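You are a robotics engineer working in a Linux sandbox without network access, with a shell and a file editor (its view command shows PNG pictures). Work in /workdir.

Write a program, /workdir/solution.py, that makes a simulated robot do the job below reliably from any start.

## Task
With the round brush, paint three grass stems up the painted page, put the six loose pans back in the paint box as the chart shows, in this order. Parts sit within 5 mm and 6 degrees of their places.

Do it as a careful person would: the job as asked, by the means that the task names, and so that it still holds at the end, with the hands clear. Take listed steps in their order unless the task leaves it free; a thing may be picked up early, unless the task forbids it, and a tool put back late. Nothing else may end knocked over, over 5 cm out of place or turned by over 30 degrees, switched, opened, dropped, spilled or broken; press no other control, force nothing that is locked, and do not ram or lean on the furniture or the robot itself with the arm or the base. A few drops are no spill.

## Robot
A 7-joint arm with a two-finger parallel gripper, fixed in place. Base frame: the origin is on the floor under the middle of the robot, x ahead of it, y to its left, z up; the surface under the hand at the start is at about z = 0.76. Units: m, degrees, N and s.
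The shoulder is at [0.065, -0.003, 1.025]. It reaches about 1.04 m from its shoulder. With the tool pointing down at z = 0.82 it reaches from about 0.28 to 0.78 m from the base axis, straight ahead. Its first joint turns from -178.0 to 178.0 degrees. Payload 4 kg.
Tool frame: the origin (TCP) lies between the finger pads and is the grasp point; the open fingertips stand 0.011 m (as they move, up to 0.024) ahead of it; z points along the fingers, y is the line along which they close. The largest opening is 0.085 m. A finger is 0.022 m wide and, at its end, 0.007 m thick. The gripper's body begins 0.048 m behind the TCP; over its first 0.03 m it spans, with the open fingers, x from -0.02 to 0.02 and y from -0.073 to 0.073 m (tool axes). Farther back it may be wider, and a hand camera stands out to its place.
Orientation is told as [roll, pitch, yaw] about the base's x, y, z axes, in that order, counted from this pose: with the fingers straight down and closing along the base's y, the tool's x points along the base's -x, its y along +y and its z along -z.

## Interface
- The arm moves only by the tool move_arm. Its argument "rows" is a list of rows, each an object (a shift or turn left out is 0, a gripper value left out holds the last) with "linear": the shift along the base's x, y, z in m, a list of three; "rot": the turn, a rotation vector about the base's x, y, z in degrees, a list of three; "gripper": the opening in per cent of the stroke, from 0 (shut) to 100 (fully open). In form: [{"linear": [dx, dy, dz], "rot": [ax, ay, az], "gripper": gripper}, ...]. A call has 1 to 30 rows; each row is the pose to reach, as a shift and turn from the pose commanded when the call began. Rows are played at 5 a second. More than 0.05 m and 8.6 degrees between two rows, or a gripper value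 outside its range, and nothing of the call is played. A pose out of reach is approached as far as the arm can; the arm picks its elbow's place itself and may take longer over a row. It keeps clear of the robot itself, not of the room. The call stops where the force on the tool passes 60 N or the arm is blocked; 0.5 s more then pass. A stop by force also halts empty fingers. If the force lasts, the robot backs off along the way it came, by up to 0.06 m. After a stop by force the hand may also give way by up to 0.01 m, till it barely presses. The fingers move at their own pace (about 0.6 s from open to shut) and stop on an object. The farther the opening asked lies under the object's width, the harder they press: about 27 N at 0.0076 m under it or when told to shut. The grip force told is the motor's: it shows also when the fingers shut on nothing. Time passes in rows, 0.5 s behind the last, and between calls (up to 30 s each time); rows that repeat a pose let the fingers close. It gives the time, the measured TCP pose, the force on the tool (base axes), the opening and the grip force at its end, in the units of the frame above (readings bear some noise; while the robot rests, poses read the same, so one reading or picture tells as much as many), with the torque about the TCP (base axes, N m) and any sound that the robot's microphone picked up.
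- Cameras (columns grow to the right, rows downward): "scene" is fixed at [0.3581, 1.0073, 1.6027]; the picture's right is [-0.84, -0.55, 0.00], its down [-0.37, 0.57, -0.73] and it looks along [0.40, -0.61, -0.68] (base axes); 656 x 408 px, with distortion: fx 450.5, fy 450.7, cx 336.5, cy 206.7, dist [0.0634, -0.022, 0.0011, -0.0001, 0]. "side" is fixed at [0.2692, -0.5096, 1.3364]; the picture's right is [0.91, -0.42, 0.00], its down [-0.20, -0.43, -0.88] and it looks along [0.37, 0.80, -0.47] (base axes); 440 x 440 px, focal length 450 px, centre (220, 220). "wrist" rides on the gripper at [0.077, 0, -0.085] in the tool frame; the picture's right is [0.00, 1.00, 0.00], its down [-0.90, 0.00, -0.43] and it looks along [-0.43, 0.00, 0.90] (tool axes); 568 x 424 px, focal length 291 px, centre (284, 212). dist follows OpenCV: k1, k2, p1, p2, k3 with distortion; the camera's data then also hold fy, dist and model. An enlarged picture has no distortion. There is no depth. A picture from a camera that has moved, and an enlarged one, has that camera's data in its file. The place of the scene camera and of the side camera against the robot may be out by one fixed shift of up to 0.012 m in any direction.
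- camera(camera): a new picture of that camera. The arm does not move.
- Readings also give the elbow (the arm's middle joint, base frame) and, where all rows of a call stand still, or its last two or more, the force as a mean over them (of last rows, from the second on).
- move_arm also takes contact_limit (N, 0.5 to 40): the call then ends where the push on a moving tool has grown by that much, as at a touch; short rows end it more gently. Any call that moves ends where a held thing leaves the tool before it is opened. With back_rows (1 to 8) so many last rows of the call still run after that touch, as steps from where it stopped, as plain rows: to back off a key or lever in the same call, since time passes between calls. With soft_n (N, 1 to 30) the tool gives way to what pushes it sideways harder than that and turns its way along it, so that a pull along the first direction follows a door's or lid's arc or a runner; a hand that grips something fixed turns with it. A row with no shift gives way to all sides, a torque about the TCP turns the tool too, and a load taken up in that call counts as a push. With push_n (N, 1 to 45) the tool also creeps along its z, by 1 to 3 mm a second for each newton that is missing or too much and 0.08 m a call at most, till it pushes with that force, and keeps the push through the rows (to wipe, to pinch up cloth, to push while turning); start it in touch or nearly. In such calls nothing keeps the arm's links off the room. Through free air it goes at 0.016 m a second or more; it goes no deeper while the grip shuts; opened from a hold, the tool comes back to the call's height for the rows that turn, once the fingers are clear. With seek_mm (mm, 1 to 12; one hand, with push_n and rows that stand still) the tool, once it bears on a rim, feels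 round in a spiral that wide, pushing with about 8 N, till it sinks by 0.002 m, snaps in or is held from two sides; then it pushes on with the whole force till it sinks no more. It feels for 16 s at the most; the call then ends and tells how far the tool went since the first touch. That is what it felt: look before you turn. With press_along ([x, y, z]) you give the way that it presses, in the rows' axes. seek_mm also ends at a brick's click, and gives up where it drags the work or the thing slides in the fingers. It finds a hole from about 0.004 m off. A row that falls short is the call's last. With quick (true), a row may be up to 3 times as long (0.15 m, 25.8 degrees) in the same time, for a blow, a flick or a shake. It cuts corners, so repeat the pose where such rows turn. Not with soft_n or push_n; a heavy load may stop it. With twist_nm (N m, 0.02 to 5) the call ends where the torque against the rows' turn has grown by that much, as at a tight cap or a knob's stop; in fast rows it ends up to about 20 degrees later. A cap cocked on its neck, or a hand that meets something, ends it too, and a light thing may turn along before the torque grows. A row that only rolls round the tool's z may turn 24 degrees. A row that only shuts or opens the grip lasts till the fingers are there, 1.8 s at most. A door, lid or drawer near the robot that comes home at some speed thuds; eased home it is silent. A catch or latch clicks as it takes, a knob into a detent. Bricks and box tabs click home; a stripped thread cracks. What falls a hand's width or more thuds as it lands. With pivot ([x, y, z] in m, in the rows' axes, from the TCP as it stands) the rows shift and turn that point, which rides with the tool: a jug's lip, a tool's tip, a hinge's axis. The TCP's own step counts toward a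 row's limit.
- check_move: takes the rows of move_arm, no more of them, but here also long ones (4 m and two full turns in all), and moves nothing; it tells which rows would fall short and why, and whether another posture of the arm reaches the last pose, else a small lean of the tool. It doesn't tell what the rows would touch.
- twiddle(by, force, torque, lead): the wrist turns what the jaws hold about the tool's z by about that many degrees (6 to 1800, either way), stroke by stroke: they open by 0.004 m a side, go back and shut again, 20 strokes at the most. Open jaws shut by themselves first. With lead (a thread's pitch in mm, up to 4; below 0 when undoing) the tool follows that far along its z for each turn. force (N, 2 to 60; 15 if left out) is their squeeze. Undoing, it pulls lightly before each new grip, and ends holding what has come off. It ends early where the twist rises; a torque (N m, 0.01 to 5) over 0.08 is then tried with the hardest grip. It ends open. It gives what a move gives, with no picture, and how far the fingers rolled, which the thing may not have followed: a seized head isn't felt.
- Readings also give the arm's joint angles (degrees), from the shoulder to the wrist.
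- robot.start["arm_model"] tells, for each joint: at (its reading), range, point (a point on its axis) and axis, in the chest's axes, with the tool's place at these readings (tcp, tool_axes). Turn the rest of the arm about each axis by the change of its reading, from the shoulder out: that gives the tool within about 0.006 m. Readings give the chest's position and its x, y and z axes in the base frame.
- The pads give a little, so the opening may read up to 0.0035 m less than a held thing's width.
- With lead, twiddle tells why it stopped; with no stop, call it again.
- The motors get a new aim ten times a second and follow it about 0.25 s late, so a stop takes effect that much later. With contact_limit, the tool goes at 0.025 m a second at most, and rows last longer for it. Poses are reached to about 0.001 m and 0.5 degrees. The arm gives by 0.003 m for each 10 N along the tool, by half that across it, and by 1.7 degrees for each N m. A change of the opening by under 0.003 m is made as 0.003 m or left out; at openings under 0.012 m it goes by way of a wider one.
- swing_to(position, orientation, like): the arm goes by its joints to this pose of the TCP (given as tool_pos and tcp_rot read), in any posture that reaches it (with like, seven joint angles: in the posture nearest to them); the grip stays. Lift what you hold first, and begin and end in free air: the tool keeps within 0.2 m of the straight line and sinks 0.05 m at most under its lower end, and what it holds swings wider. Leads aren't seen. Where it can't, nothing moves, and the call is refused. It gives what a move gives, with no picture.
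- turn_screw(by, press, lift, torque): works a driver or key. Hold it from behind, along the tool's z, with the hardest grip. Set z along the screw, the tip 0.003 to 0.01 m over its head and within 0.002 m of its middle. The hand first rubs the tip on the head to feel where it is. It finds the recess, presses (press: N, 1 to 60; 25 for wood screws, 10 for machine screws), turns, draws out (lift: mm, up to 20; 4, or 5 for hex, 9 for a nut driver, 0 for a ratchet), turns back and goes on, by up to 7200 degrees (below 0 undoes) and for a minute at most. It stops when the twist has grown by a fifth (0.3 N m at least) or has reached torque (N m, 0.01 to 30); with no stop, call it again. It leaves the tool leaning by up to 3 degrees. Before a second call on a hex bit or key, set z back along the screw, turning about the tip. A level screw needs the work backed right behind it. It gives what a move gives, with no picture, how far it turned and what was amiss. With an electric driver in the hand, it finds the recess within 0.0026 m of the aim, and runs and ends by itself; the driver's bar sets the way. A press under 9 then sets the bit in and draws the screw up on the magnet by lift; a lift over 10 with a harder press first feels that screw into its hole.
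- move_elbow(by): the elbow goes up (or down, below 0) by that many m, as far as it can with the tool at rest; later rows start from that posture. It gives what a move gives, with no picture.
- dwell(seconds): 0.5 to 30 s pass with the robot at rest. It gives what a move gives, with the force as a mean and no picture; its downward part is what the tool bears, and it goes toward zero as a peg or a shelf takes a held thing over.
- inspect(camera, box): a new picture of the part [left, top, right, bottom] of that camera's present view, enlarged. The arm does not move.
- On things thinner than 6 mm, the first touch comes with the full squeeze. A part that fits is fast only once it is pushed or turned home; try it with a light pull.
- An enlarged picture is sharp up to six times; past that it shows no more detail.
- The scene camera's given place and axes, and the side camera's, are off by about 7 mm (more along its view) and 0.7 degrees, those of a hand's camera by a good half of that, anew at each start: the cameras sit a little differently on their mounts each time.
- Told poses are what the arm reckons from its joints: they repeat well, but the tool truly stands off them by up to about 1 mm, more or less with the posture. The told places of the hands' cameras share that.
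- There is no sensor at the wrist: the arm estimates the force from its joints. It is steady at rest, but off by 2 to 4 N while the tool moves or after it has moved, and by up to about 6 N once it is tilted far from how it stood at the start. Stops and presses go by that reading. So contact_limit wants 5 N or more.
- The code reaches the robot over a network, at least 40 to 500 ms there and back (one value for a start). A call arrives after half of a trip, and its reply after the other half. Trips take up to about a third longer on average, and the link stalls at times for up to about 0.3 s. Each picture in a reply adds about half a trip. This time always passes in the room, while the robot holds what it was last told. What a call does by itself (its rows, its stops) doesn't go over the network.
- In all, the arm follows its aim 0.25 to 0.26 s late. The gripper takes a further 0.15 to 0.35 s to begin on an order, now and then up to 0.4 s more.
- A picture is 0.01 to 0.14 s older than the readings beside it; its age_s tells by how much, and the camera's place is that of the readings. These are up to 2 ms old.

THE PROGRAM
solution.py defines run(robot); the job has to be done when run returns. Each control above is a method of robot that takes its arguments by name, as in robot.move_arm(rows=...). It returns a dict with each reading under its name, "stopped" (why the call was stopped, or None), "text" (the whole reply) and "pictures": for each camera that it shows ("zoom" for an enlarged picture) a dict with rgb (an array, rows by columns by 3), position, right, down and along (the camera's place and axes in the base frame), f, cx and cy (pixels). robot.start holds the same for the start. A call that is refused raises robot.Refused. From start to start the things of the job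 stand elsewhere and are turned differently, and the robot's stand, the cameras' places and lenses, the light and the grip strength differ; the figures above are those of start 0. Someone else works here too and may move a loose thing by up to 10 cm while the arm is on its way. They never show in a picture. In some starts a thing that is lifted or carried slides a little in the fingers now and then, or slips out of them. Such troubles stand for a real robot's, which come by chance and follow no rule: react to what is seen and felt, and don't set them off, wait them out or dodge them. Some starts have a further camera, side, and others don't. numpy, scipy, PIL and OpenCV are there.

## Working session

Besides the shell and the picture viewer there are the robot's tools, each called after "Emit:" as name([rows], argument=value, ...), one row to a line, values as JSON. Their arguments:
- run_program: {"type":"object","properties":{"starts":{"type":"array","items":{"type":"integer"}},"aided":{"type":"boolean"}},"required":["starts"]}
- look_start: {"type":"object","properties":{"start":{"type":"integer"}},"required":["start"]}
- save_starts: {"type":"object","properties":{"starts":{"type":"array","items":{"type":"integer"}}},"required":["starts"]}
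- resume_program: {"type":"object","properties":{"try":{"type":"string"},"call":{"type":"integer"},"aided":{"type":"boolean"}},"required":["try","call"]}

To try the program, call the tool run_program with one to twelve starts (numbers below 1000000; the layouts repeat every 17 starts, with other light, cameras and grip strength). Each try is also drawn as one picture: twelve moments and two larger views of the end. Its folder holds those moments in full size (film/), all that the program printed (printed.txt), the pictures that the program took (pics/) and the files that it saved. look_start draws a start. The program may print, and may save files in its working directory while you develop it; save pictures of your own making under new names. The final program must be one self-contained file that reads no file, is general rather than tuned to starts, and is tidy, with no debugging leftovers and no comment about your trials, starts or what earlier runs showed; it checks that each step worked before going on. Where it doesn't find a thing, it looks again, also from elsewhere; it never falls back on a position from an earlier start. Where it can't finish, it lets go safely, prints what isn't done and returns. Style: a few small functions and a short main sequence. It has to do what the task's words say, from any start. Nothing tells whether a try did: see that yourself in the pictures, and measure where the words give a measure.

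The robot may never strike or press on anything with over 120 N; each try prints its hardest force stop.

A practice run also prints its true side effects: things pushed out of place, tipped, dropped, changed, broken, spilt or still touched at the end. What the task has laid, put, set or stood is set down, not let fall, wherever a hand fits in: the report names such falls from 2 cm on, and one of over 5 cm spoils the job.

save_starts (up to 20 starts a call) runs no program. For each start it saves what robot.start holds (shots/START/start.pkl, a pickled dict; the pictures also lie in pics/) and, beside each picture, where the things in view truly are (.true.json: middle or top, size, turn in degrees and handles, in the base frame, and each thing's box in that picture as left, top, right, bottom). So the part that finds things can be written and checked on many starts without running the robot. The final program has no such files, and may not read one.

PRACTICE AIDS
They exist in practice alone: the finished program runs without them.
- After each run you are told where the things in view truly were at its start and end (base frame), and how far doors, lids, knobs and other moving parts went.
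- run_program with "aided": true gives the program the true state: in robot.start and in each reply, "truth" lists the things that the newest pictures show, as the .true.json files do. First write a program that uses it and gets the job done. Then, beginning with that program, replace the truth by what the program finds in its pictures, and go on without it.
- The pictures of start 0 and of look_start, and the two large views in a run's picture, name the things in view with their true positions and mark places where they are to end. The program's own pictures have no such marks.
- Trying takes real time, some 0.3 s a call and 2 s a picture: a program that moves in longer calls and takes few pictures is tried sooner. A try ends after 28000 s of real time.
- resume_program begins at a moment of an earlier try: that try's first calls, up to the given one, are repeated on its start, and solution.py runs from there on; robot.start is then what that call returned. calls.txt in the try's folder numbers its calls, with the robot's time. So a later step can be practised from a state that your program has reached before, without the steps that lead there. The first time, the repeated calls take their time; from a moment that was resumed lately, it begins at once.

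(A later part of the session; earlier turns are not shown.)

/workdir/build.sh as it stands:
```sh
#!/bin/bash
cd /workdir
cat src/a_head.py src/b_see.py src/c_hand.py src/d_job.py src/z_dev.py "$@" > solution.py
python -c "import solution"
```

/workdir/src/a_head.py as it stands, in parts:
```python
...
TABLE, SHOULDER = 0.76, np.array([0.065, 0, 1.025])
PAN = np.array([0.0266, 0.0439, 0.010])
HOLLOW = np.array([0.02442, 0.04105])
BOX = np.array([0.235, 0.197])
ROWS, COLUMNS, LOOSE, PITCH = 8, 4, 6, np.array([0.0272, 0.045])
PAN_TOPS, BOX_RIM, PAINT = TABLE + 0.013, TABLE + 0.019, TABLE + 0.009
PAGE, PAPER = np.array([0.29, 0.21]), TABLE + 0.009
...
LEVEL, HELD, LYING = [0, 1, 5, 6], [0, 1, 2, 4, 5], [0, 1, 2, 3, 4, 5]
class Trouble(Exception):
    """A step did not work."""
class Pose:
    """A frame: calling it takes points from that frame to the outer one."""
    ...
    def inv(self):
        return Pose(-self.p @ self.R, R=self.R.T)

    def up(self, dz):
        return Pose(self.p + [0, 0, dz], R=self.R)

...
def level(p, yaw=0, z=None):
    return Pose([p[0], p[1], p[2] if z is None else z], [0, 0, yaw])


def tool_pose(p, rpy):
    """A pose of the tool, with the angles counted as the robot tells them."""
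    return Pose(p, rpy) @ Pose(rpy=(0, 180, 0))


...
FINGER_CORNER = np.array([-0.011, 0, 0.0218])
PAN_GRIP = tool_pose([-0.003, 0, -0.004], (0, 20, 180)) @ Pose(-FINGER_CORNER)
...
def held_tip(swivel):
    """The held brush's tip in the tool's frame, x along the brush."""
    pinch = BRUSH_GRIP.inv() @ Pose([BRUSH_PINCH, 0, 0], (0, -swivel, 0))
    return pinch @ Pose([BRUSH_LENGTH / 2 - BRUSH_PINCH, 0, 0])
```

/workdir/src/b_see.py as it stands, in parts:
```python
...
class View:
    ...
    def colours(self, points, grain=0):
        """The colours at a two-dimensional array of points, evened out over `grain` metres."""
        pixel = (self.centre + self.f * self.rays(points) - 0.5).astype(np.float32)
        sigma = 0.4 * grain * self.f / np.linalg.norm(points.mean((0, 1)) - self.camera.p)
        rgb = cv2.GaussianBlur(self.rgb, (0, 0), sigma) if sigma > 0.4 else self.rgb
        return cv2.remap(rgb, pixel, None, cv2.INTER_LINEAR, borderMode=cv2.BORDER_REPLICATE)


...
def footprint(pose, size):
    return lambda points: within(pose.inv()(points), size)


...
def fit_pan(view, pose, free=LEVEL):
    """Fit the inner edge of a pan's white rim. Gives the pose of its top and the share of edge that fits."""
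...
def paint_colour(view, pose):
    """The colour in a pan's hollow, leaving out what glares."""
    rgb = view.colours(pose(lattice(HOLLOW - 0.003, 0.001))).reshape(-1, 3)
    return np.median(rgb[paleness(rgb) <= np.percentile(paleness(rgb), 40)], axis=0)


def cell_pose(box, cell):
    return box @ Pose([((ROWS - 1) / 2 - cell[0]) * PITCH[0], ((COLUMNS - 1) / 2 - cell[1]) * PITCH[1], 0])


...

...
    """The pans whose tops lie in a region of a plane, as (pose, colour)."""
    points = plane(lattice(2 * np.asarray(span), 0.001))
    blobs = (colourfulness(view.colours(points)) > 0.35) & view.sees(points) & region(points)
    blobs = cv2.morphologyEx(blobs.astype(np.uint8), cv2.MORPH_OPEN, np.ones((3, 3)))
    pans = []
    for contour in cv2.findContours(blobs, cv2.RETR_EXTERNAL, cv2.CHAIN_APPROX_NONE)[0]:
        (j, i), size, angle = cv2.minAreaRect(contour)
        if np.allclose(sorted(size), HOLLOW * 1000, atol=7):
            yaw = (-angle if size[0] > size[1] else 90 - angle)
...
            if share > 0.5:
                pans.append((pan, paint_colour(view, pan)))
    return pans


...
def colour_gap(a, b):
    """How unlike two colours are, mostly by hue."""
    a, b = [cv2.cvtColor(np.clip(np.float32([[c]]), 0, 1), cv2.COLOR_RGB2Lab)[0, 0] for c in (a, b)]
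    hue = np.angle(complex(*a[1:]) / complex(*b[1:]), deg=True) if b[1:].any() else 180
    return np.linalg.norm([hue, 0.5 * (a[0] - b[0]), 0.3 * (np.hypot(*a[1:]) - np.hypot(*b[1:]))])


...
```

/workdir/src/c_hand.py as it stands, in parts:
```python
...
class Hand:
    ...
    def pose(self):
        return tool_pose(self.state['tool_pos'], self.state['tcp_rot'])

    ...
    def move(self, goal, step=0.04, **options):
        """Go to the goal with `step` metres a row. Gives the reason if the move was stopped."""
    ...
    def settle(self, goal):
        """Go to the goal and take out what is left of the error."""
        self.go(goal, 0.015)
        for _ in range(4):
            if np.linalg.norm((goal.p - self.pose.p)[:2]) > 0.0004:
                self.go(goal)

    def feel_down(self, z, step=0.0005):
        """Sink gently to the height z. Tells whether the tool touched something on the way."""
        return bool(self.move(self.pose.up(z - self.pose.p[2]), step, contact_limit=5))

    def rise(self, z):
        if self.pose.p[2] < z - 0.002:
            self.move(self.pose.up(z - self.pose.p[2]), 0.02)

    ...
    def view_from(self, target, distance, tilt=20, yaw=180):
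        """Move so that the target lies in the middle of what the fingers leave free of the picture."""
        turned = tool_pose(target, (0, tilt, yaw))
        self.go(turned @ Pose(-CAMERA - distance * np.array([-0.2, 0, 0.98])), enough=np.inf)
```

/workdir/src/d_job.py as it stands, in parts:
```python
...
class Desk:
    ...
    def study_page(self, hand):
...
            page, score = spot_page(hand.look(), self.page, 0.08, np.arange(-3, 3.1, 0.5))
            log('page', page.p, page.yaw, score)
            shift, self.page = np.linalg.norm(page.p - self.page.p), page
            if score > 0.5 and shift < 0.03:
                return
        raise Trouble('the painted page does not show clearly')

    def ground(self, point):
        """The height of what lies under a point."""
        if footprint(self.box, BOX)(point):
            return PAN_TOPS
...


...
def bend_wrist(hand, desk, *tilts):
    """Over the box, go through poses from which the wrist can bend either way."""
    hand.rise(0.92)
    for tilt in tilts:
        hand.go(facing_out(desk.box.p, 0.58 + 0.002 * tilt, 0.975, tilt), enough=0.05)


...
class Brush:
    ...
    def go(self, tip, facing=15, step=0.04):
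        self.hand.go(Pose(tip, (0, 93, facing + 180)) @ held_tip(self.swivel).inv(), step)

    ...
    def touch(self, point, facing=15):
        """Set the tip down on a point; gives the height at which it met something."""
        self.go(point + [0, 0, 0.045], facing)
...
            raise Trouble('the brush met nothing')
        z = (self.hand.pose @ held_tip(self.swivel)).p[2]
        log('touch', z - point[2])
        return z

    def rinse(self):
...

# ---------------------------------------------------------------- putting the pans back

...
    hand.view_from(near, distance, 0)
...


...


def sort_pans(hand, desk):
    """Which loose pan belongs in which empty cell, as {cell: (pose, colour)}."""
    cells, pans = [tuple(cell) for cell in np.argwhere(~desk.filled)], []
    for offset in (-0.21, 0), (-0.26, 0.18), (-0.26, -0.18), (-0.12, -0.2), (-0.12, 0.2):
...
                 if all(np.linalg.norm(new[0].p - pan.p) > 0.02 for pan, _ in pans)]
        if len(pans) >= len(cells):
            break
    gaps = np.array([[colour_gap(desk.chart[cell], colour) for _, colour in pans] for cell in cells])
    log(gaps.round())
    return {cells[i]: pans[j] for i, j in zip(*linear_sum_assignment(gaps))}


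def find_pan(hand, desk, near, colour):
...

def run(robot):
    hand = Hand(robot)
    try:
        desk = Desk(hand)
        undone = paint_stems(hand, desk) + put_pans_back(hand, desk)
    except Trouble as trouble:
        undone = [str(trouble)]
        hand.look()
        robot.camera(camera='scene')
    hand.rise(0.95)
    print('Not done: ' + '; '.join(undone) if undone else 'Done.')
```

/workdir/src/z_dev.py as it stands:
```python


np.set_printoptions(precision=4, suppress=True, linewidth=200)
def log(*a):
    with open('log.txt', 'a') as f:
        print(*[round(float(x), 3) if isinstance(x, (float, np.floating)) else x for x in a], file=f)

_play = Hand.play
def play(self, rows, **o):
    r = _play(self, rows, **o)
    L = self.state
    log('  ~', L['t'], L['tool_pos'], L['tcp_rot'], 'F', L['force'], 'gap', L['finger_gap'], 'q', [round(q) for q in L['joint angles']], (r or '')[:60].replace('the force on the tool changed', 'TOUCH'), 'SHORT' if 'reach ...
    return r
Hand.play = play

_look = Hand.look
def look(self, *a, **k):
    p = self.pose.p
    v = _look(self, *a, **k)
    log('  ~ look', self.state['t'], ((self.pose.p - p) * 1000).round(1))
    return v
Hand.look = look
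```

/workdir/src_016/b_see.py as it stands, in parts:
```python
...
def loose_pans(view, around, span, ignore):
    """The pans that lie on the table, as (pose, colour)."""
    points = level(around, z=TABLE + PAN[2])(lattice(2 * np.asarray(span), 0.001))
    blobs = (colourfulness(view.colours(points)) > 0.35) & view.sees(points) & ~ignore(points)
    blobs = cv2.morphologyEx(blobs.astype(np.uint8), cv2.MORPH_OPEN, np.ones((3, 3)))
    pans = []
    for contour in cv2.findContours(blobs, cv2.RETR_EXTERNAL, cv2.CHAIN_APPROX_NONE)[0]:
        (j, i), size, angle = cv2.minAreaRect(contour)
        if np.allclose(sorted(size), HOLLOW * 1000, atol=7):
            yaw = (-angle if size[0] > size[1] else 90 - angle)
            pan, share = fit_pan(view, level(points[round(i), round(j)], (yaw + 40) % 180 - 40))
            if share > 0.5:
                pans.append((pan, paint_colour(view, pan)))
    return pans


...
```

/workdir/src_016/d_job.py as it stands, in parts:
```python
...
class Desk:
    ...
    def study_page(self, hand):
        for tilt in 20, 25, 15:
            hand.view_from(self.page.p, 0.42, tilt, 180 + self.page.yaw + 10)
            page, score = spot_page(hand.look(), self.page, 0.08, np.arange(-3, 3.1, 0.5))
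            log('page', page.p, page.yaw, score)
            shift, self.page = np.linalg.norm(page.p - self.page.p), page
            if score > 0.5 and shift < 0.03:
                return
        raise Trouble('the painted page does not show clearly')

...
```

View /workdir/v/a.png

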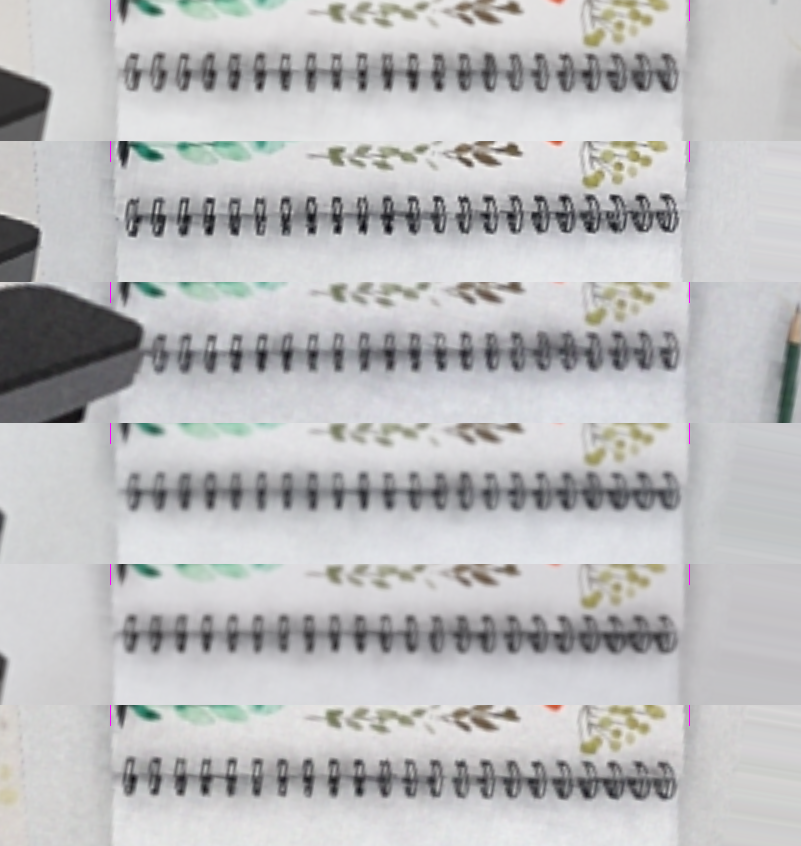

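```bash
cd /workdir && python - <<'EOF'
s=open('src/d_job.py').read()
s=s.replace('''        for tilt in 20, 25, 15:
            hand.view_from(self.page.p, 0.42, tilt, 180 + self.page.yaw + 10)
''','''        for tilt in 30, 35, 20:
            hand.view_from(self.page([0, PAGE[1] / 2, 0]), 0.33, tilt, self.page.yaw + 265)
''')
s=s.replace("return PAPER if footprint(self.page, PAGE)(point) else TABLE","return PAPER if footprint(self.page, PAGE + 0.03)(point) else TABLE")
s=s.replace('''        self.go(point + [0, 0, 0.045], facing)
        if not self.hand.feel_down(self.hand.pose.p[2] - 0.037, 0.004):
            if not self.hand.feel_down(self.hand.pose.p[2] - 0.024):
                raise Trouble('the brush met nothing')
        z = (self.hand.pose @ held_tip(self.swivel)).p[2]
        log('touch', z - point[2])
        return z
''','''        self.go(point + [0, 0, 0.045], facing)
        self.go(point + [0, 0, 0.016], facing, 0.01)
        if not self.hand.feel_down(self.hand.pose.p[2] - 0.03):
            raise Trouble('the brush met nothing')
        z = (self.hand.pose @ held_tip(self.swivel)).p[2]
        log('touch', z - point[2])
        return z
''')
a=s.index("# ---------------------------------------------------------------- putting the pans back")
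b=s.index("def run(robot):")
s=s[:a]+'''# ---------------------------------------------------------------- putting the pans back

def pans_on_table(hand, desk, near, distance):
    hand.view_from(near, distance, 0)
    in_box = footprint(desk.box, BOX + 0.01)
    return loose_pans(hand.look(), level(near, z=TABLE + PAN[2]), [0.2, 0.4], lambda points: ~in_box(points))


def pans_on_box(hand, desk):
    """The pans in or on the box that are not those known to stand there."""
    hand.view_from(desk.box.p, 0.26, 10, desk.box.yaw + 180)
    view = hand.look(desk.box, BOX)
    pans = loose_pans(view, desk.box.up(0.004), BOX / 2 + 0.05, footprint(desk.box, BOX + 0.03), LYING)
    known = [cell_pose(desk.box, cell) for cell in np.argwhere(desk.filled)]
    return [(pan, colour) for pan, colour in pans if not any(sits_at(pan, place, 0.005, 6) for place in known)]


def sort_pans(hand, desk):
    """Which loose pan belongs in which empty cell, as {cell: (pose, colour)}."""
    cells, pans = [tuple(cell) for cell in np.argwhere(~desk.filled)], []
    for offset in (-0.21, 0), (-0.26, 0.18), (-0.26, -0.18), (-0.12, -0.2), (-0.12, 0.2):
        pans += [new for new in pans_on_table(hand, desk, desk.box([*offset, 0]), 0.38)
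                 if all(np.linalg.norm(new[0].p - pan.p) > 0.02 for pan, _ in pans)]
        if len(pans) >= len(cells):
            break
    gaps = np.array([[colour_gap(desk.chart[cell], colour) for _, colour in pans] for cell in cells])
    log(gaps.round())
    return {cells[i]: pans[j] for i, j in zip(*linear_sum_assignment(gaps))}


def find_pan(hand, desk, near, colour):
    """Look for the pan of a colour: round a place first, then further off."""
    looks = [lambda: pans_on_table(hand, desk, near, 0.30), lambda: pans_on_box(hand, desk),
             lambda: pans_on_table(hand, desk, desk.box([-0.25, 0.12, 0]), 0.38),
             lambda: pans_on_table(hand, desk, desk.box([-0.25, -0.12, 0]), 0.38)]
    if footprint(desk.box, BOX)(near):
        looks[:2] = looks[1::-1]
    for look in looks:
        pans = sorted((colour_gap(colour, seen), k, pan) for k, (pan, seen) in enumerate(look()))
        log('find', [(round(float(g), 1), p.p, round(p.yaw), round(p.tilt)) for g, _, p in pans])
        if pans and pans[0][0] < 14:
            return pans[0][2]
    raise Trouble('a loose pan was not found')


def sits_at(pan, place, shift, turn):
    off = place.inv() @ pan
    return np.linalg.norm(off.p[:2]) < shift and abs((off.yaw + 90) % 180 - 90) < turn and on_floor(pan)


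def on_floor(pan):
    """Whether a pan stands on the floor of the box."""
    return abs(pan.p[2] - PAN_TOPS) < 0.003 and pan.tilt < 7


def holds_pan(hand):
    return abs(hand.gap - PAN[1]) < 0.003


def clear_of(tool, floors):
    """The tool's pose, moved up or down till its two fingertips just clear their floors."""
    tips = tool([FINGER_CORNER + [0, side * PAN[1] / 2, 0] for side in (1, -1)])
    return tool.up((np.asarray(floors) + 0.0007 - tips[:, 2]).max())


def study_pan(hand, desk, pan, colour):
    """Hover over a pan and measure how it lies."""
    hand.go((level(pan.p, pan.yaw) @ PAN_GRIP).up(0.04))
    hand.grip(0.056)
    view = hand.look(pan, [0.05, 0.07])
    pan, share = fit_pan(view, pan, LYING if footprint(desk.box, BOX + 0.03)(pan.p) else LEVEL)
    log('pan', pan.p, pan.yaw, pan.tilt, share, colour_gap(colour, paint_colour(view, pan)))
    if share < 0.6 or colour_gap(colour, paint_colour(view, pan)) > 20:
        raise Trouble('a pan is no longer where it was')
    return pan


def take_pan(hand, pan):
    """Grip a pan by the top of its ends and lift it. Gives the tool's pose in the pan's frame."""
    hand.go((pan @ PAN_GRIP).up(0.008), 0.02)
    hand.feel_down((pan @ PAN_GRIP).p[2], 0.002)
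    hand.grip(PAN[1] - 0.008)
    grip = pan.inv() @ hand.pose
    hand.rise(hand.pose.p[2] + max(0.012, BOX_RIM + 0.017 - pan.p[2]))
    if not holds_pan(hand):
        raise Trouble('a pan could not be picked up')
    return grip


def see_grip(hand, grip):
    """How the held pan sits in the fingers now."""
    guess = hand.pose @ grip.inv()
    pan, share = fit_pan(hand.look(guess, [0.045, 0.06]), guess, HELD)
    off = PAN_GRIP @ hand.pose.inv() @ pan
    log('held', (off.p * 1000).round(2), Rotation.from_matrix(off.R).as_euler('xyz', degrees=True).round(1), share)
    if share < 0.5 or not holds_pan(hand):
        raise Trouble('a pan slipped in the fingers')
    return pan.inv() @ hand.pose


def free_place(view, desk, cell):
    """The middle of the room that the pans round a cell leave."""
    place, offset = cell_pose(desk.box, cell), np.zeros(3)
    for axis in 0, 1:
        sides = []
        for way in 1, -1:
            other = np.array(cell) - way * np.eye(2, dtype=int)[axis]
            if 0 <= other[axis] < desk.filled.shape[axis] and desk.filled[tuple(other)]:
                pan, share = fit_pan(view, cell_pose(desk.box, other))
                log('    ', axis, way, (place.inv()(pan.p)[:2] * 1000).round(1), round(pan.yaw, 1), round(share, 2))
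                sides.append(place.inv()(pan.p)[axis] - way * PITCH[axis] if share > 0.5 else 0)
        offset[axis] = np.mean(sides or 0) if axis else (sides or [0])[-1]
    return place @ Pose(offset)


def seat_pan(hand, desk, cell, grip):
    """Dip the held pan's far edge into its cell, push the column together with it, then lower it level."""
    place = cell_pose(desk.box, cell)
    hand.go(place @ Pose([-0.065, 0, 0.023]) @ grip, 0.03)
    place = free_place(hand.look(place, [0.085, 0.145]), desk, cell)
    wall = {0: 1, COLUMNS - 1: -1}.get(cell[1], 0)
    floors = [BOX_RIM if wall == side else PAN_TOPS for side in (-1, 1)]

    def tool(x, y, height, dip):
        """The tool's pose that puts the middle of the pan's bottom there, over the tops of the others."""
        return place @ Pose([x, y, height + 0.0027 * abs(wall)], (7 * wall, dip, 0)) @ Pose([0, 0, PAN[2]]) @ grip

    for y in 0, -0.0008, 0.0008, -0.0015, 0.0015:
        hand.go(tool(-0.0025, y, 0.009, 14))
        grip = see_grip(hand, grip)
        hand.settle(tool(-0.0025, y, 0.005, 14))
        t1 = hand.feel_down(tool(-0.0025, y, -0.0017, 14).p[2])
        log('dip', t1, (hand.pose.p - tool(-0.0025, y, -0.0017, 14).p) * 1000)
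        if hand.pose.p[2] < tool(0, y, 0.0005, 14).p[2]:
            hand.move(tool(0.0018, y, -0.0017, 14), 0.001)
            low = clear_of(tool(0.0012, y, 0, 0), floors)
            touched = hand.move(low, 0.001, contact_limit=6)
            before, grip = grip, see_grip(hand, grip)
            miss = (low @ before.inv()).inv() @ hand.pose @ grip.inv()
            log('in', bool(touched), (hand.pose.p - low.p) * 1000, miss.p * 1000, miss.tilt)
            if miss.p[2] < 0.002 and miss.tilt < 5:
                hand.grip(PAN[1] + 0.005)
                hand.rise(hand.pose.p[2] + 0.022)
                return
        hand.rise(hand.pose.p[2] + 0.01)
    raise Trouble('a pan does not go into its cell')


def slide_pan(hand, pan, place):
    """Push a pan along the floor of the box, with the shut fingertips in its hollow."""
    way = place.inv()(pan.p)[0]
    play = Pose([-np.sign(way) * (HOLLOW[0] - 0.014) / 2, 0, 0])
    fingers = tool_pose([0, 0, 0.024 - 0.0025], (0, 0, -90))
    hand.grip(0)
    hand.go((level(pan.p, place.yaw, PAN_TOPS) @ fingers).up(0.03))
    hand.go((level(pan.p, place.yaw, PAN_TOPS) @ fingers).up(0.006), 0.01)
    hand.feel_down((place @ fingers).p[2])
    hand.move(Pose((place @ play @ fingers).p * [1, 1, 0] + hand.pose.p * [0, 0, 1], R=hand.pose.R), 0.002, contact_limit=8)
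    hand.move(Pose(hand.pose.p + np.sign(way) * 0.002 * place.R[:, 0], R=hand.pose.R))
    hand.rise(0.83)


def lay_down(hand, spot):
    """Set a pan that is still held on a free spot of the table, and open the hand."""
    hand.rise(BOX_RIM + 0.04)
    if holds_pan(hand):
        hand.go((spot @ PAN_GRIP).up(0.035))
        hand.feel_down((spot @ PAN_GRIP).p[2], 0.001)
        hand.grip(0.056)
    hand.rise(0.86)
    hand.grip(0.085)


def return_pan(hand, desk, cell, pan, colour):
    """Bring a pan into its cell from wherever it lies, until it is seen to sit there."""
    place, spot, lost = cell_pose(desk.box, cell), pan, False
    for _ in range(10):
        try:
            if lost:
                pan = find_pan(hand, desk, level(hand.pose.p, z=TABLE).p, colour)
            pan = study_pan(hand, desk, pan, colour)
            if sits_at(pan, place @ Pose([0.001, 0, 0]), 0.0035, 4.5):
                return True
            if footprint(desk.box, BOX)(pan.p) and on_floor(pan):
                slide_pan(hand, pan, place @ Pose([0.001, 0, 0]))
            else:
                spot = spot if footprint(desk.box, BOX + 0.08)(pan.p) else pan
                seat_pan(hand, desk, cell, take_pan(hand, pan))
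            pan, lost = place, False
        except Trouble as trouble:
            log('TROUBLE', trouble)
            with suppress(Trouble):
                lay_down(hand, spot)
            lost = True
    return False


def put_pans_back(hand, desk):
    """Fill the near gaps first, each from its far end. Gives what is left undone."""
    bend_wrist(hand, desk, 20)
    pans = sort_pans(hand, desk)
    for cell in sorted(pans, key=lambda cell: (-desk.filled[:cell[0], cell[1]].sum(), cell[1], cell[0])):
        log('cell', *cell)
        desk.filled[cell] = return_pan(hand, desk, cell, *pans[cell])
        desk.colours[cell] = pans[cell][1]
    return [f'the pan of row {row + 1}, column {column + 1} is not in' for row, column in np.argwhere(~desk.filled)]


'''+s[b:]
open('src/d_job.py','w').write(s)
s=open('src/b_see.py').read()
s=s.replace("def loose_pans(view, plane, span, region):","def loose_pans(view, plane, span, region, free=LEVEL):")
s=s.replace("pan, share = fit_pan(view, level(points[round(i), round(j)], (yaw + 40) % 180 - 40))","pan, share = fit_pan(view, level(points[round(i), round(j)], (plane.yaw + yaw + 40) % 180 - 40), free)")
open('src/b_see.py','w').write(s)
EOF
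cat > dev_pans.py <<'EOF'

def paint_stems(hand, desk):
    return []
EOF
./build.sh dev_pans.py
```

```text
(no output)
```

Emit:
run_program(starts=[13,14,16], aided=true)

```text
start 13: the program ran to its end; ended at 248 s after 165 calls; force stops 0; side effects: none; picture: runs/020_start13/film.png
truly, at the start (base frame, m): round brush middle [0.51, 0.37, 0.775], turned 90.0 degrees; painted page middle [0.648, 0.376, 0.769], turned to -0.0 degrees (shut 0.0, open 180.0); orange paint pan middle [0.476, 0.004, 0.765], turned -10.0 degrees; scarlet paint pan middle [0.466, 0.223, 0.765], turned -10.0 degrees; olive green paint pan middle [0.471, 0.165, 0.765], turned -2.0 degrees; lemon yellow paint pan middle [0.482, -0.047, 0.765], turned 4.0 degrees; sky blue paint pan middle [0.449, 0.301, 0.765], turned 28.0 degrees; mint green paint pan middle [0.475, 0.111, 0.765], turned -4.0 degrees; crimson paint pan middle [0.552, 0.205, 0.768], turned -95.0 degrees; ochre yellow paint pan middle [0.548, 0.161, 0.768], turned -95.0 degrees; forest green paint pan middle [0.544, 0.116, 0.768], turned -95.0 degrees; rose madder paint pan middle [0.579, 0.204, 0.768], turned -95.0 degrees; pine green paint pan middle [0.571, 0.112, 0.768], turned -95.0 degrees; white paint pan middle [0.54, 0.072, 0.768], turned -95.0 degrees; carmine paint pan middle [0.606, 0.199, 0.768], turned -95.0 degrees; blue grey paint pan middle [0.567, 0.067, 0.768], turned -95.0 degrees
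truly, at the end (base frame, m): round brush middle [0.51, 0.37, 0.775], turned 90.0 degrees; painted page middle [0.648, 0.376, 0.769], turned to -0.0 degrees (shut 0.0, open 180.0); orange paint pan middle [0.717, 0.189, 0.768], turned -95.0 degrees; scarlet paint pan middle [0.688, 0.191, 0.768], turned -95.0 degrees; olive green paint pan middle [0.604, 0.157, 0.768], turned -94.0 degrees; lemon yellow paint pan middle [0.576, 0.159, 0.768], turned -95.0 degrees; sky blue paint pan middle [0.683, 0.102, 0.768], turned -95.0 degrees; mint green paint pan middle [0.653, 0.107, 0.768], turned -95.0 degrees; red paint pan middle [0.661, 0.198, 0.768], turned -95.0 degrees; grass green paint pan middle [0.686, 0.146, 0.768], turned -95.0 degrees; lime green paint pan middle [0.658, 0.152, 0.768], turned -94.0 degrees; sap green paint pan middle [0.713, 0.145, 0.768], turned -94.0 degrees; vermilion paint pan middle [0.634, 0.2, 0.768], turned -95.0 degrees; gamboge yellow paint pan middle [0.744, 0.188, 0.768], turned -96.0 degrees; moss green paint pan middle [0.631, 0.154, 0.768], turned -94.0 degrees; deep green paint pan middle [0.74, 0.143, 0.768], turned -93.0 degrees
truly, parts that move: painted page turns from 0 (shut) to 180 (open) degrees: -0 at the start, -0 to -0 on the way, -0 at the end
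Done.

start 14: the program ran to its end; ended at 368 s after 223 calls; force stops 0; side effects: none; picture: runs/020_start14/film.png
truly, at the start (base frame, m): round brush middle [0.566, 0.549, 0.775], turned 88.0 degrees; painted page middle [0.705, 0.549, 0.769], turned to -0.0 degrees (shut 0.0, open 180.0); orange paint pan middle [0.526, 0.171, 0.765], turned 13.0 degrees; scarlet paint pan middle [0.495, 0.41, 0.765], turned 13.0 degrees; olive green paint pan middle [0.514, 0.302, 0.765], turned -2.0 degrees; lemon yellow paint pan middle [0.509, 0.101, 0.765], turned -20.0 degrees; sky blue paint pan middle [0.519, 0.46, 0.765], turned -6.0 degrees; mint green paint pan middle [0.523, 0.247, 0.765], turned -11.0 degrees; postcard block middle [0.615, 0.005, 0.764], turned -94.0 degrees; mop brush middle [0.688, 0.098, 0.765], turned 1.0 degrees; flat wash brush middle [0.68, 0.125, 0.766], turned -2.0 degrees; white paint pan middle [0.59, 0.222, 0.768], turned -95.0 degrees; blue grey paint pan middle [0.617, 0.217, 0.768], turned -95.0 degrees; raw umber paint pan middle [0.644, 0.215, 0.768], turned -95.0 degrees; burnt sienna paint pan middle [0.671, 0.212, 0.768], turned -95.0 degrees; forest green paint pan middle [0.594, 0.266, 0.768], turned -95.0 degrees
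truly, at the end (base frame, m): round brush middle [0.566, 0.549, 0.775], turned 88.0 degrees; painted page middle [0.705, 0.549, 0.769], turned to -0.0 degrees (shut 0.0, open 180.0); orange paint pan middle [0.768, 0.338, 0.768], turned -96.0 degrees; scarlet paint pan middle [0.739, 0.339, 0.768], turned -95.0 degrees; olive green paint pan middle [0.654, 0.304, 0.768], turned -95.0 degrees; lemon yellow paint pan middle [0.626, 0.309, 0.768], turned -95.0 degrees; sky blue paint pan middle [0.732, 0.251, 0.768], turned -95.0 degrees; mint green paint pan middle [0.703, 0.255, 0.768], turned -95.0 degrees; red paint pan middle [0.711, 0.347, 0.768], turned -95.0 degrees; grass green paint pan middle [0.736, 0.295, 0.768], turned -95.0 degrees; lime green paint pan middle [0.708, 0.3, 0.768], turned -95.0 degrees; sap green paint pan middle [0.763, 0.292, 0.768], turned -95.0 degrees; gamboge yellow paint pan middle [0.795, 0.336, 0.768], turned -95.0 degrees; vermilion paint pan middle [0.684, 0.349, 0.768], turned -95.0 degrees; moss green paint pan middle [0.681, 0.303, 0.768], turned -95.0 degrees; deep green paint pan middle [0.79, 0.292, 0.768], turned -95.0 degrees
truly, parts that move: painted page turns from 0 (shut) to 180 (open) degrees: -0 at the start, -0 to -0 on the way, -0 at the end
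Done.

start 16: the program ran to its end; ended at 658 s after 346 calls; force stops 0; side effects: none; picture: runs/020_start16/film.png
truly, at the start (base frame, m): round brush middle [0.633, 0.436, 0.775], turned 89.0 degrees; painted page middle [0.771, 0.438, 0.769], turned to -0.0 degrees (shut 0.0, open 180.0); orange paint pan middle [0.557, 0.05, 0.765], turned 15.0 degrees; scarlet paint pan middle [0.558, 0.293, 0.765], turned 3.0 degrees; olive green paint pan middle [0.575, 0.239, 0.765], turned -1.0 degrees; lemon yellow paint pan middle [0.543, -0.009, 0.765], turned 0.0 degrees; sky blue paint pan middle [0.581, 0.371, 0.765], turned 8.0 degrees; mint green paint pan middle [0.579, 0.155, 0.765], turned -8.0 degrees
truly, at the end (base frame, m): round brush middle [0.633, 0.436, 0.775], turned 89.0 degrees; painted page middle [0.771, 0.438, 0.769], turned to -0.0 degrees (shut 0.0, open 180.0); orange paint pan middle [0.544, 0.052, 0.765], turned 16.0 degrees; scarlet paint pan middle [0.788, 0.241, 0.768], turned -96.0 degrees; olive green paint pan middle [0.704, 0.205, 0.768], turned -95.0 degrees; lemon yellow paint pan middle [0.676, 0.209, 0.768], turned -95.0 degrees; sky blue paint pan middle [0.782, 0.151, 0.768], turned -95.0 degrees; mint green paint pan middle [0.753, 0.156, 0.768], turned -95.0 degrees; red paint pan middle [0.761, 0.247, 0.768], turned -95.0 degrees; grass green paint pan middle [0.786, 0.196, 0.768], turned -96.0 degrees; lime green paint pan middle [0.759, 0.199, 0.768], turned -97.0 degrees; sap green paint pan middle [0.813, 0.194, 0.768], turned -96.0 degrees; gamboge yellow paint pan middle [0.842, 0.238, 0.768], turned -95.0 degrees; vermilion paint pan middle [0.734, 0.25, 0.768], turned -95.0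 degrees; moss green paint pan middle [0.732, 0.204, 0.768], turned -96.0 degrees; deep green paint pan middle [0.84, 0.193, 0.768], turned -96.0 degrees
truly, parts that move: painted page turns from 0 (shut) to 180 (open) degrees: -0 at the start, -0 to -0 on the way, -0 at the end
Not done: the pan of row 2, column 1 is not in
```

```bash
cd /workdir && for s in 13 14 16; do echo == $s; grep -v '~' runs/020_start$s/log.txt | grep -E "^(cell|in |dip|TROUBLE|page|pan |find)" | cut -c1-130 | head -62; done
```

```text
== 13
page [0.647  0.3779 0.769 ] 0.5 0.796
cell 5 1
pan [0.4705 0.1674 0.77  ] 87.619 0.0 0.929 6.099
dip False [ 0.2373 -0.5007  0.3235]
in False [0.3936 0.2348 0.4335] [0.0926 0.7722 0.7755] 0.595
pan [0.6039 0.1553 0.7731] -5.768 1.82 0.929 5.379
cell 6 1
pan [ 0.4819 -0.0449  0.77  ] 93.64 0.0 0.964 1.467
dip False [-0.5377  0.0449  0.2271]
in False [0.5204 0.5803 0.5831] [-0.814  -0.4349  0.0823] 1.007
pan [0.5771 0.1582 0.7734] -5.293 1.446 0.929 3.189
cell 2 2
pan [0.448  0.3033 0.77  ] 117.617 0.0 1.0 4.871
dip False [-0.1246 -0.0471 -1.2124]
in False [-0.0883  0.6807  0.3972] [-0.8416  0.8759  0.5805] 1.483
pan [0.6818 0.1018 0.7736] -5.673 0.575 1.0 6.709
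cell 3 2
pan [0.4752 0.113  0.77  ] 85.382 0.0 1.0 4.458
dip False [-0.1975 -0.1897  0.3533]
in False [-1.0497 -0.2727  0.4602] [-0.6291  0.244   1.7679] 0.36
pan [0.654  0.1055 0.7729] -5.59 0.571 0.964 4.698
cell 1 0
pan [0.4761 0.0058 0.77  ] 80.349 0.0 0.893 9.989
dip False [-0.2862  0.3586  0.1098]
in False [-0.0666  0.2978  0.6491] [-0.2406  0.2011  0.5342] 0.41
pan [0.7169 0.1896 0.773 ] -3.6 0.961 0.929 10.92
cell 2 0
pan [0.4656 0.2251 0.77  ] 79.903 0.0 1.0 3.208
dip False [ 0.2436 -0.0083  0.1079]
in True [ 3.5013 -0.3534  3.4759] [0.5658 0.7006 2.5817] 5.238
dip False [-0.194   0.2106  0.2118]
in False [-0.1426 -0.0533  0.1658] [-0.6143 -0.5316  0.505 ] 0.365
pan [0.6894 0.1908 0.7727] -4.94 0.505 1.0 2.257
== 14
page [0.7058 0.5498 0.769 ] -1.5 0.791
cell 5 1
pan [0.5144 0.302  0.77  ] 88.096 0.0 0.857 3.143
dip False [ 0.0505 -0.3504  0.1996]
in False [-0.8089  0.1674  0.6451] [-0.7867  0.1373  0.673 ] 0.414
pan [0.6537 0.3033 0.7735] -5.951 2.319 0.964 3.843
cell 6 1
pan [0.5098 0.1008 0.77  ] 69.997 0.0 0.964 2.789
dip False [0.8405 0.3803 0.7446]
in False [-0.2757  0.7036  0.9713] [-0.5654  1.4822  0.8652] 0.725
pan [0.6282 0.308  0.7733] -5.802 1.09 0.964 4.368
cell 2 2
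pan [0.5193 0.4601 0.77  ] 84.319 0.0 1.0 7.936
dip False [0.1118 0.0687 0.4088]
in False [0.3999 0.7013 0.459 ] [-0.4885  1.2601  0.3675] 0.643
pan [0.7313 0.2511 0.7737] -5.427 0.383 1.0 6.395
cell 3 2
pan [0.5231 0.2473 0.77  ] 78.449 0.0 1.0 4.258
dip False [ 0.0833 -0.3009 -0.4352]
in False [-0.7336  0.4419  1.0267] [-0.8359  0.0547  0.2624] 0.187
pan [0.7044 0.2543 0.773 ] -5.716 0.552 1.0 8.603
cell 1 0
pan [0.526  0.1712 0.77  ] 103.201 0.0 0.821 12.054
TROUBLE a place is out of reach
find [(11.1, array([0.5269, 0.1692, 0.77  ]), 104, 0)]
pan [0.526  0.1702 0.77  ] 103.778 0.0 0.821 12.441
TROUBLE a place is out of reach
find [(11.1, array([0.5268, 0.1706, 0.77  ]), 104, 0), (25.4, array([0.4963, 0.4069, 0.77  ]), 103, 0)]
pan [0.5264 0.1716 0.77  ] 103.911 0.0 0.857 12.438
TROUBLE a place is out of reach
find [(11.1, array([0.5269, 0.1697, 0.77  ]), 104, 0), (25.7, array([0.4963, 0.4078, 0.77  ]), 103, 0)]
pan [0.5261 0.1701 0.77  ] 104.03 0.0 0.821 12.53
dip False [-1.6007  0.3654  0.1559]
in False [0.2559 0.5913 0.8195] [ 0.1249  0.3028 -0.2047] 0.659
pan [0.7677 0.3372 0.7736] -5.146 0.641 0.893 13.212
cell 2 0
pan [0.4948 0.4102 0.77  ] 102.994 0.0 1.0 4.529
dip False [ 0.0316 -0.3341 -0.1839]
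in False [ 0.8744 -0.1165  4.5921] [0.2807 1.065  5.5085] 0.753
dip False [-0.3367  0.4081 -0.098 ]
in False [ 0.2408 -0.4485  0.7596] [ 0.0474 -0.2049  0.2763] 0.377
pan [0.7402 0.3388 0.7733] -5.21 0.6 1.0 2.823
== 16
page [0.757  0.4381 0.769 ] -0.5 0.8
cell 5 1
pan [0.5741 0.2389 0.77  ] 89.32 0.0 0.821 8.61
dip False [-0.443  -0.2165  0.1851]
in False [-0.5077  0.3892  0.9883] [-0.6182  0.4747  1.8886] 0.45
pan [0.7026 0.2038 0.773 ] -6.035 2.248 0.929 8.88
cell 6 1
pan [ 0.5421 -0.0098  0.77  ] 89.827 0.0 0.964 4.996
TROUBLE a pan could not be picked up
find [(7.7, array([0.462 , 0.0295, 0.77  ]), 92, 0), (48.2, array([0.5572, 0.0492, 0.77  ]), 105, 0), (84.9, array([0.5792, 0.1533
pan [0.4605 0.0303 0.77  ] 91.584 0.0 0.964 5.434
dip False [-0.3335  0.1004 -0.348 ]
in False [0.0103 0.6248 0.4587] [-0.3175  0.9191  0.4937] 0.447
pan [0.6759 0.2075 0.773 ] -5.412 1.072 0.929 6.129
cell 2 2
pan [0.5797 0.3702 0.77  ] 98.112 0.0 1.0 3.022
dip False [ 0.5389 -1.0257 -0.2332]
in False [-0.5716  0.5844  0.9878] [-0.7203  1.1111  2.2969] 0.33
dip False [ 0.4168 -0.5293 -0.3257]
in False [-1.1065 -0.2886  0.2939] [-0.7975 -0.5295  0.8884] 0.04
pan [0.7799 0.1491 0.7733] -5.529 0.621 1.0 4.669
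cell 3 2
pan [0.5784 0.1552 0.77  ] 81.484 0.0 1.0 6.843
dip False [-0.3422  0.0511  0.3149]
in False [ 0.1798 -0.6614  0.6031] [-0.3291 -0.2675  1.0563] 0.197
pan [0.7532 0.1541 0.7729] -5.528 0.562 1.0 10.143
cell 1 0
pan [0.5562 0.0503 0.77  ] 105.05 0.0 0.857 4.996
TROUBLE a place is out of reach
find [(5.5, array([0.5554, 0.0508, 0.77  ]), 106, 0)]
pan [0.5545 0.0509 0.77  ] 105.181 0.0 0.857 5.226
TROUBLE a place is out of reach
find [(5.4, array([0.5546, 0.0496, 0.77  ]), 105, 0)]
pan [0.5538 0.0502 0.77  ] 105.084 0.0 0.857 4.722
TROUBLE a place is out of reach
find [(5.5, array([0.5536, 0.0505, 0.77  ]), 105, 0), (30.4, array([0.5587, 0.2898, 0.77  ]), 93, 0)]
pan [0.5527 0.0509 0.77  ] 105.02 0.0 0.893 5.299
TROUBLE a place is out of reach
find [(5.3, array([0.5511, 0.0503, 0.77  ]), 105, 0)]
pan [0.5502 0.0509 0.77  ] 104.881 0.0 0.857 10.566
TROUBLE a place is out of reach
find [(5.3, array([0.5498, 0.0507, 0.77  ]), 105, 0)]
pan [0.5488 0.0513 0.77  ] 105.169 0.0 0.821 10.65
TROUBLE a place is out of reach
find [(4.6, array([0.5484, 0.0517, 0.77  ]), 106, 0)]
pan [0.5474 0.0522 0.77  ] 105.325 0.0 0.786 10.499
TROUBLE a place is out of reach
find [(4.9, array([0.5476, 0.0509, 0.77  ]), 106, 0)]
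pan [0.5466 0.0513 0.77  ] 105.409 0.0 0.821 10.87
TROUBLE a place is out of reach
find [(4.9, array([0.5467, 0.0505, 0.77  ]), 105, 0), (25.8, array([0.5585, 0.2897, 0.77  ]), 93, 0)]
pan [0.5457 0.0512 0.77  ] 105.318 0.0 0.857 10.865
TROUBLE a place is out of reach
find [(5.0, array([0.5467, 0.0501, 0.77  ]), 105, 0)]
pan [0.5456 0.0506 0.77  ] 105.277 0.0 0.857 10.985
TROUBLE a place is out of reach
cell 2 0
pan [0.5569 0.2923 0.77  ] 92.695 0.0 1.0 6.936
dip False [-0.4013 -0.0563 -0.7263]
in False [-0.2019 -1.2373 -0.2649] [-0.3931 -1.1191  0.071 ] 0.088
pan [0.7885 0.2407 0.7728] -6.633 0.772 1.0 1.891
```

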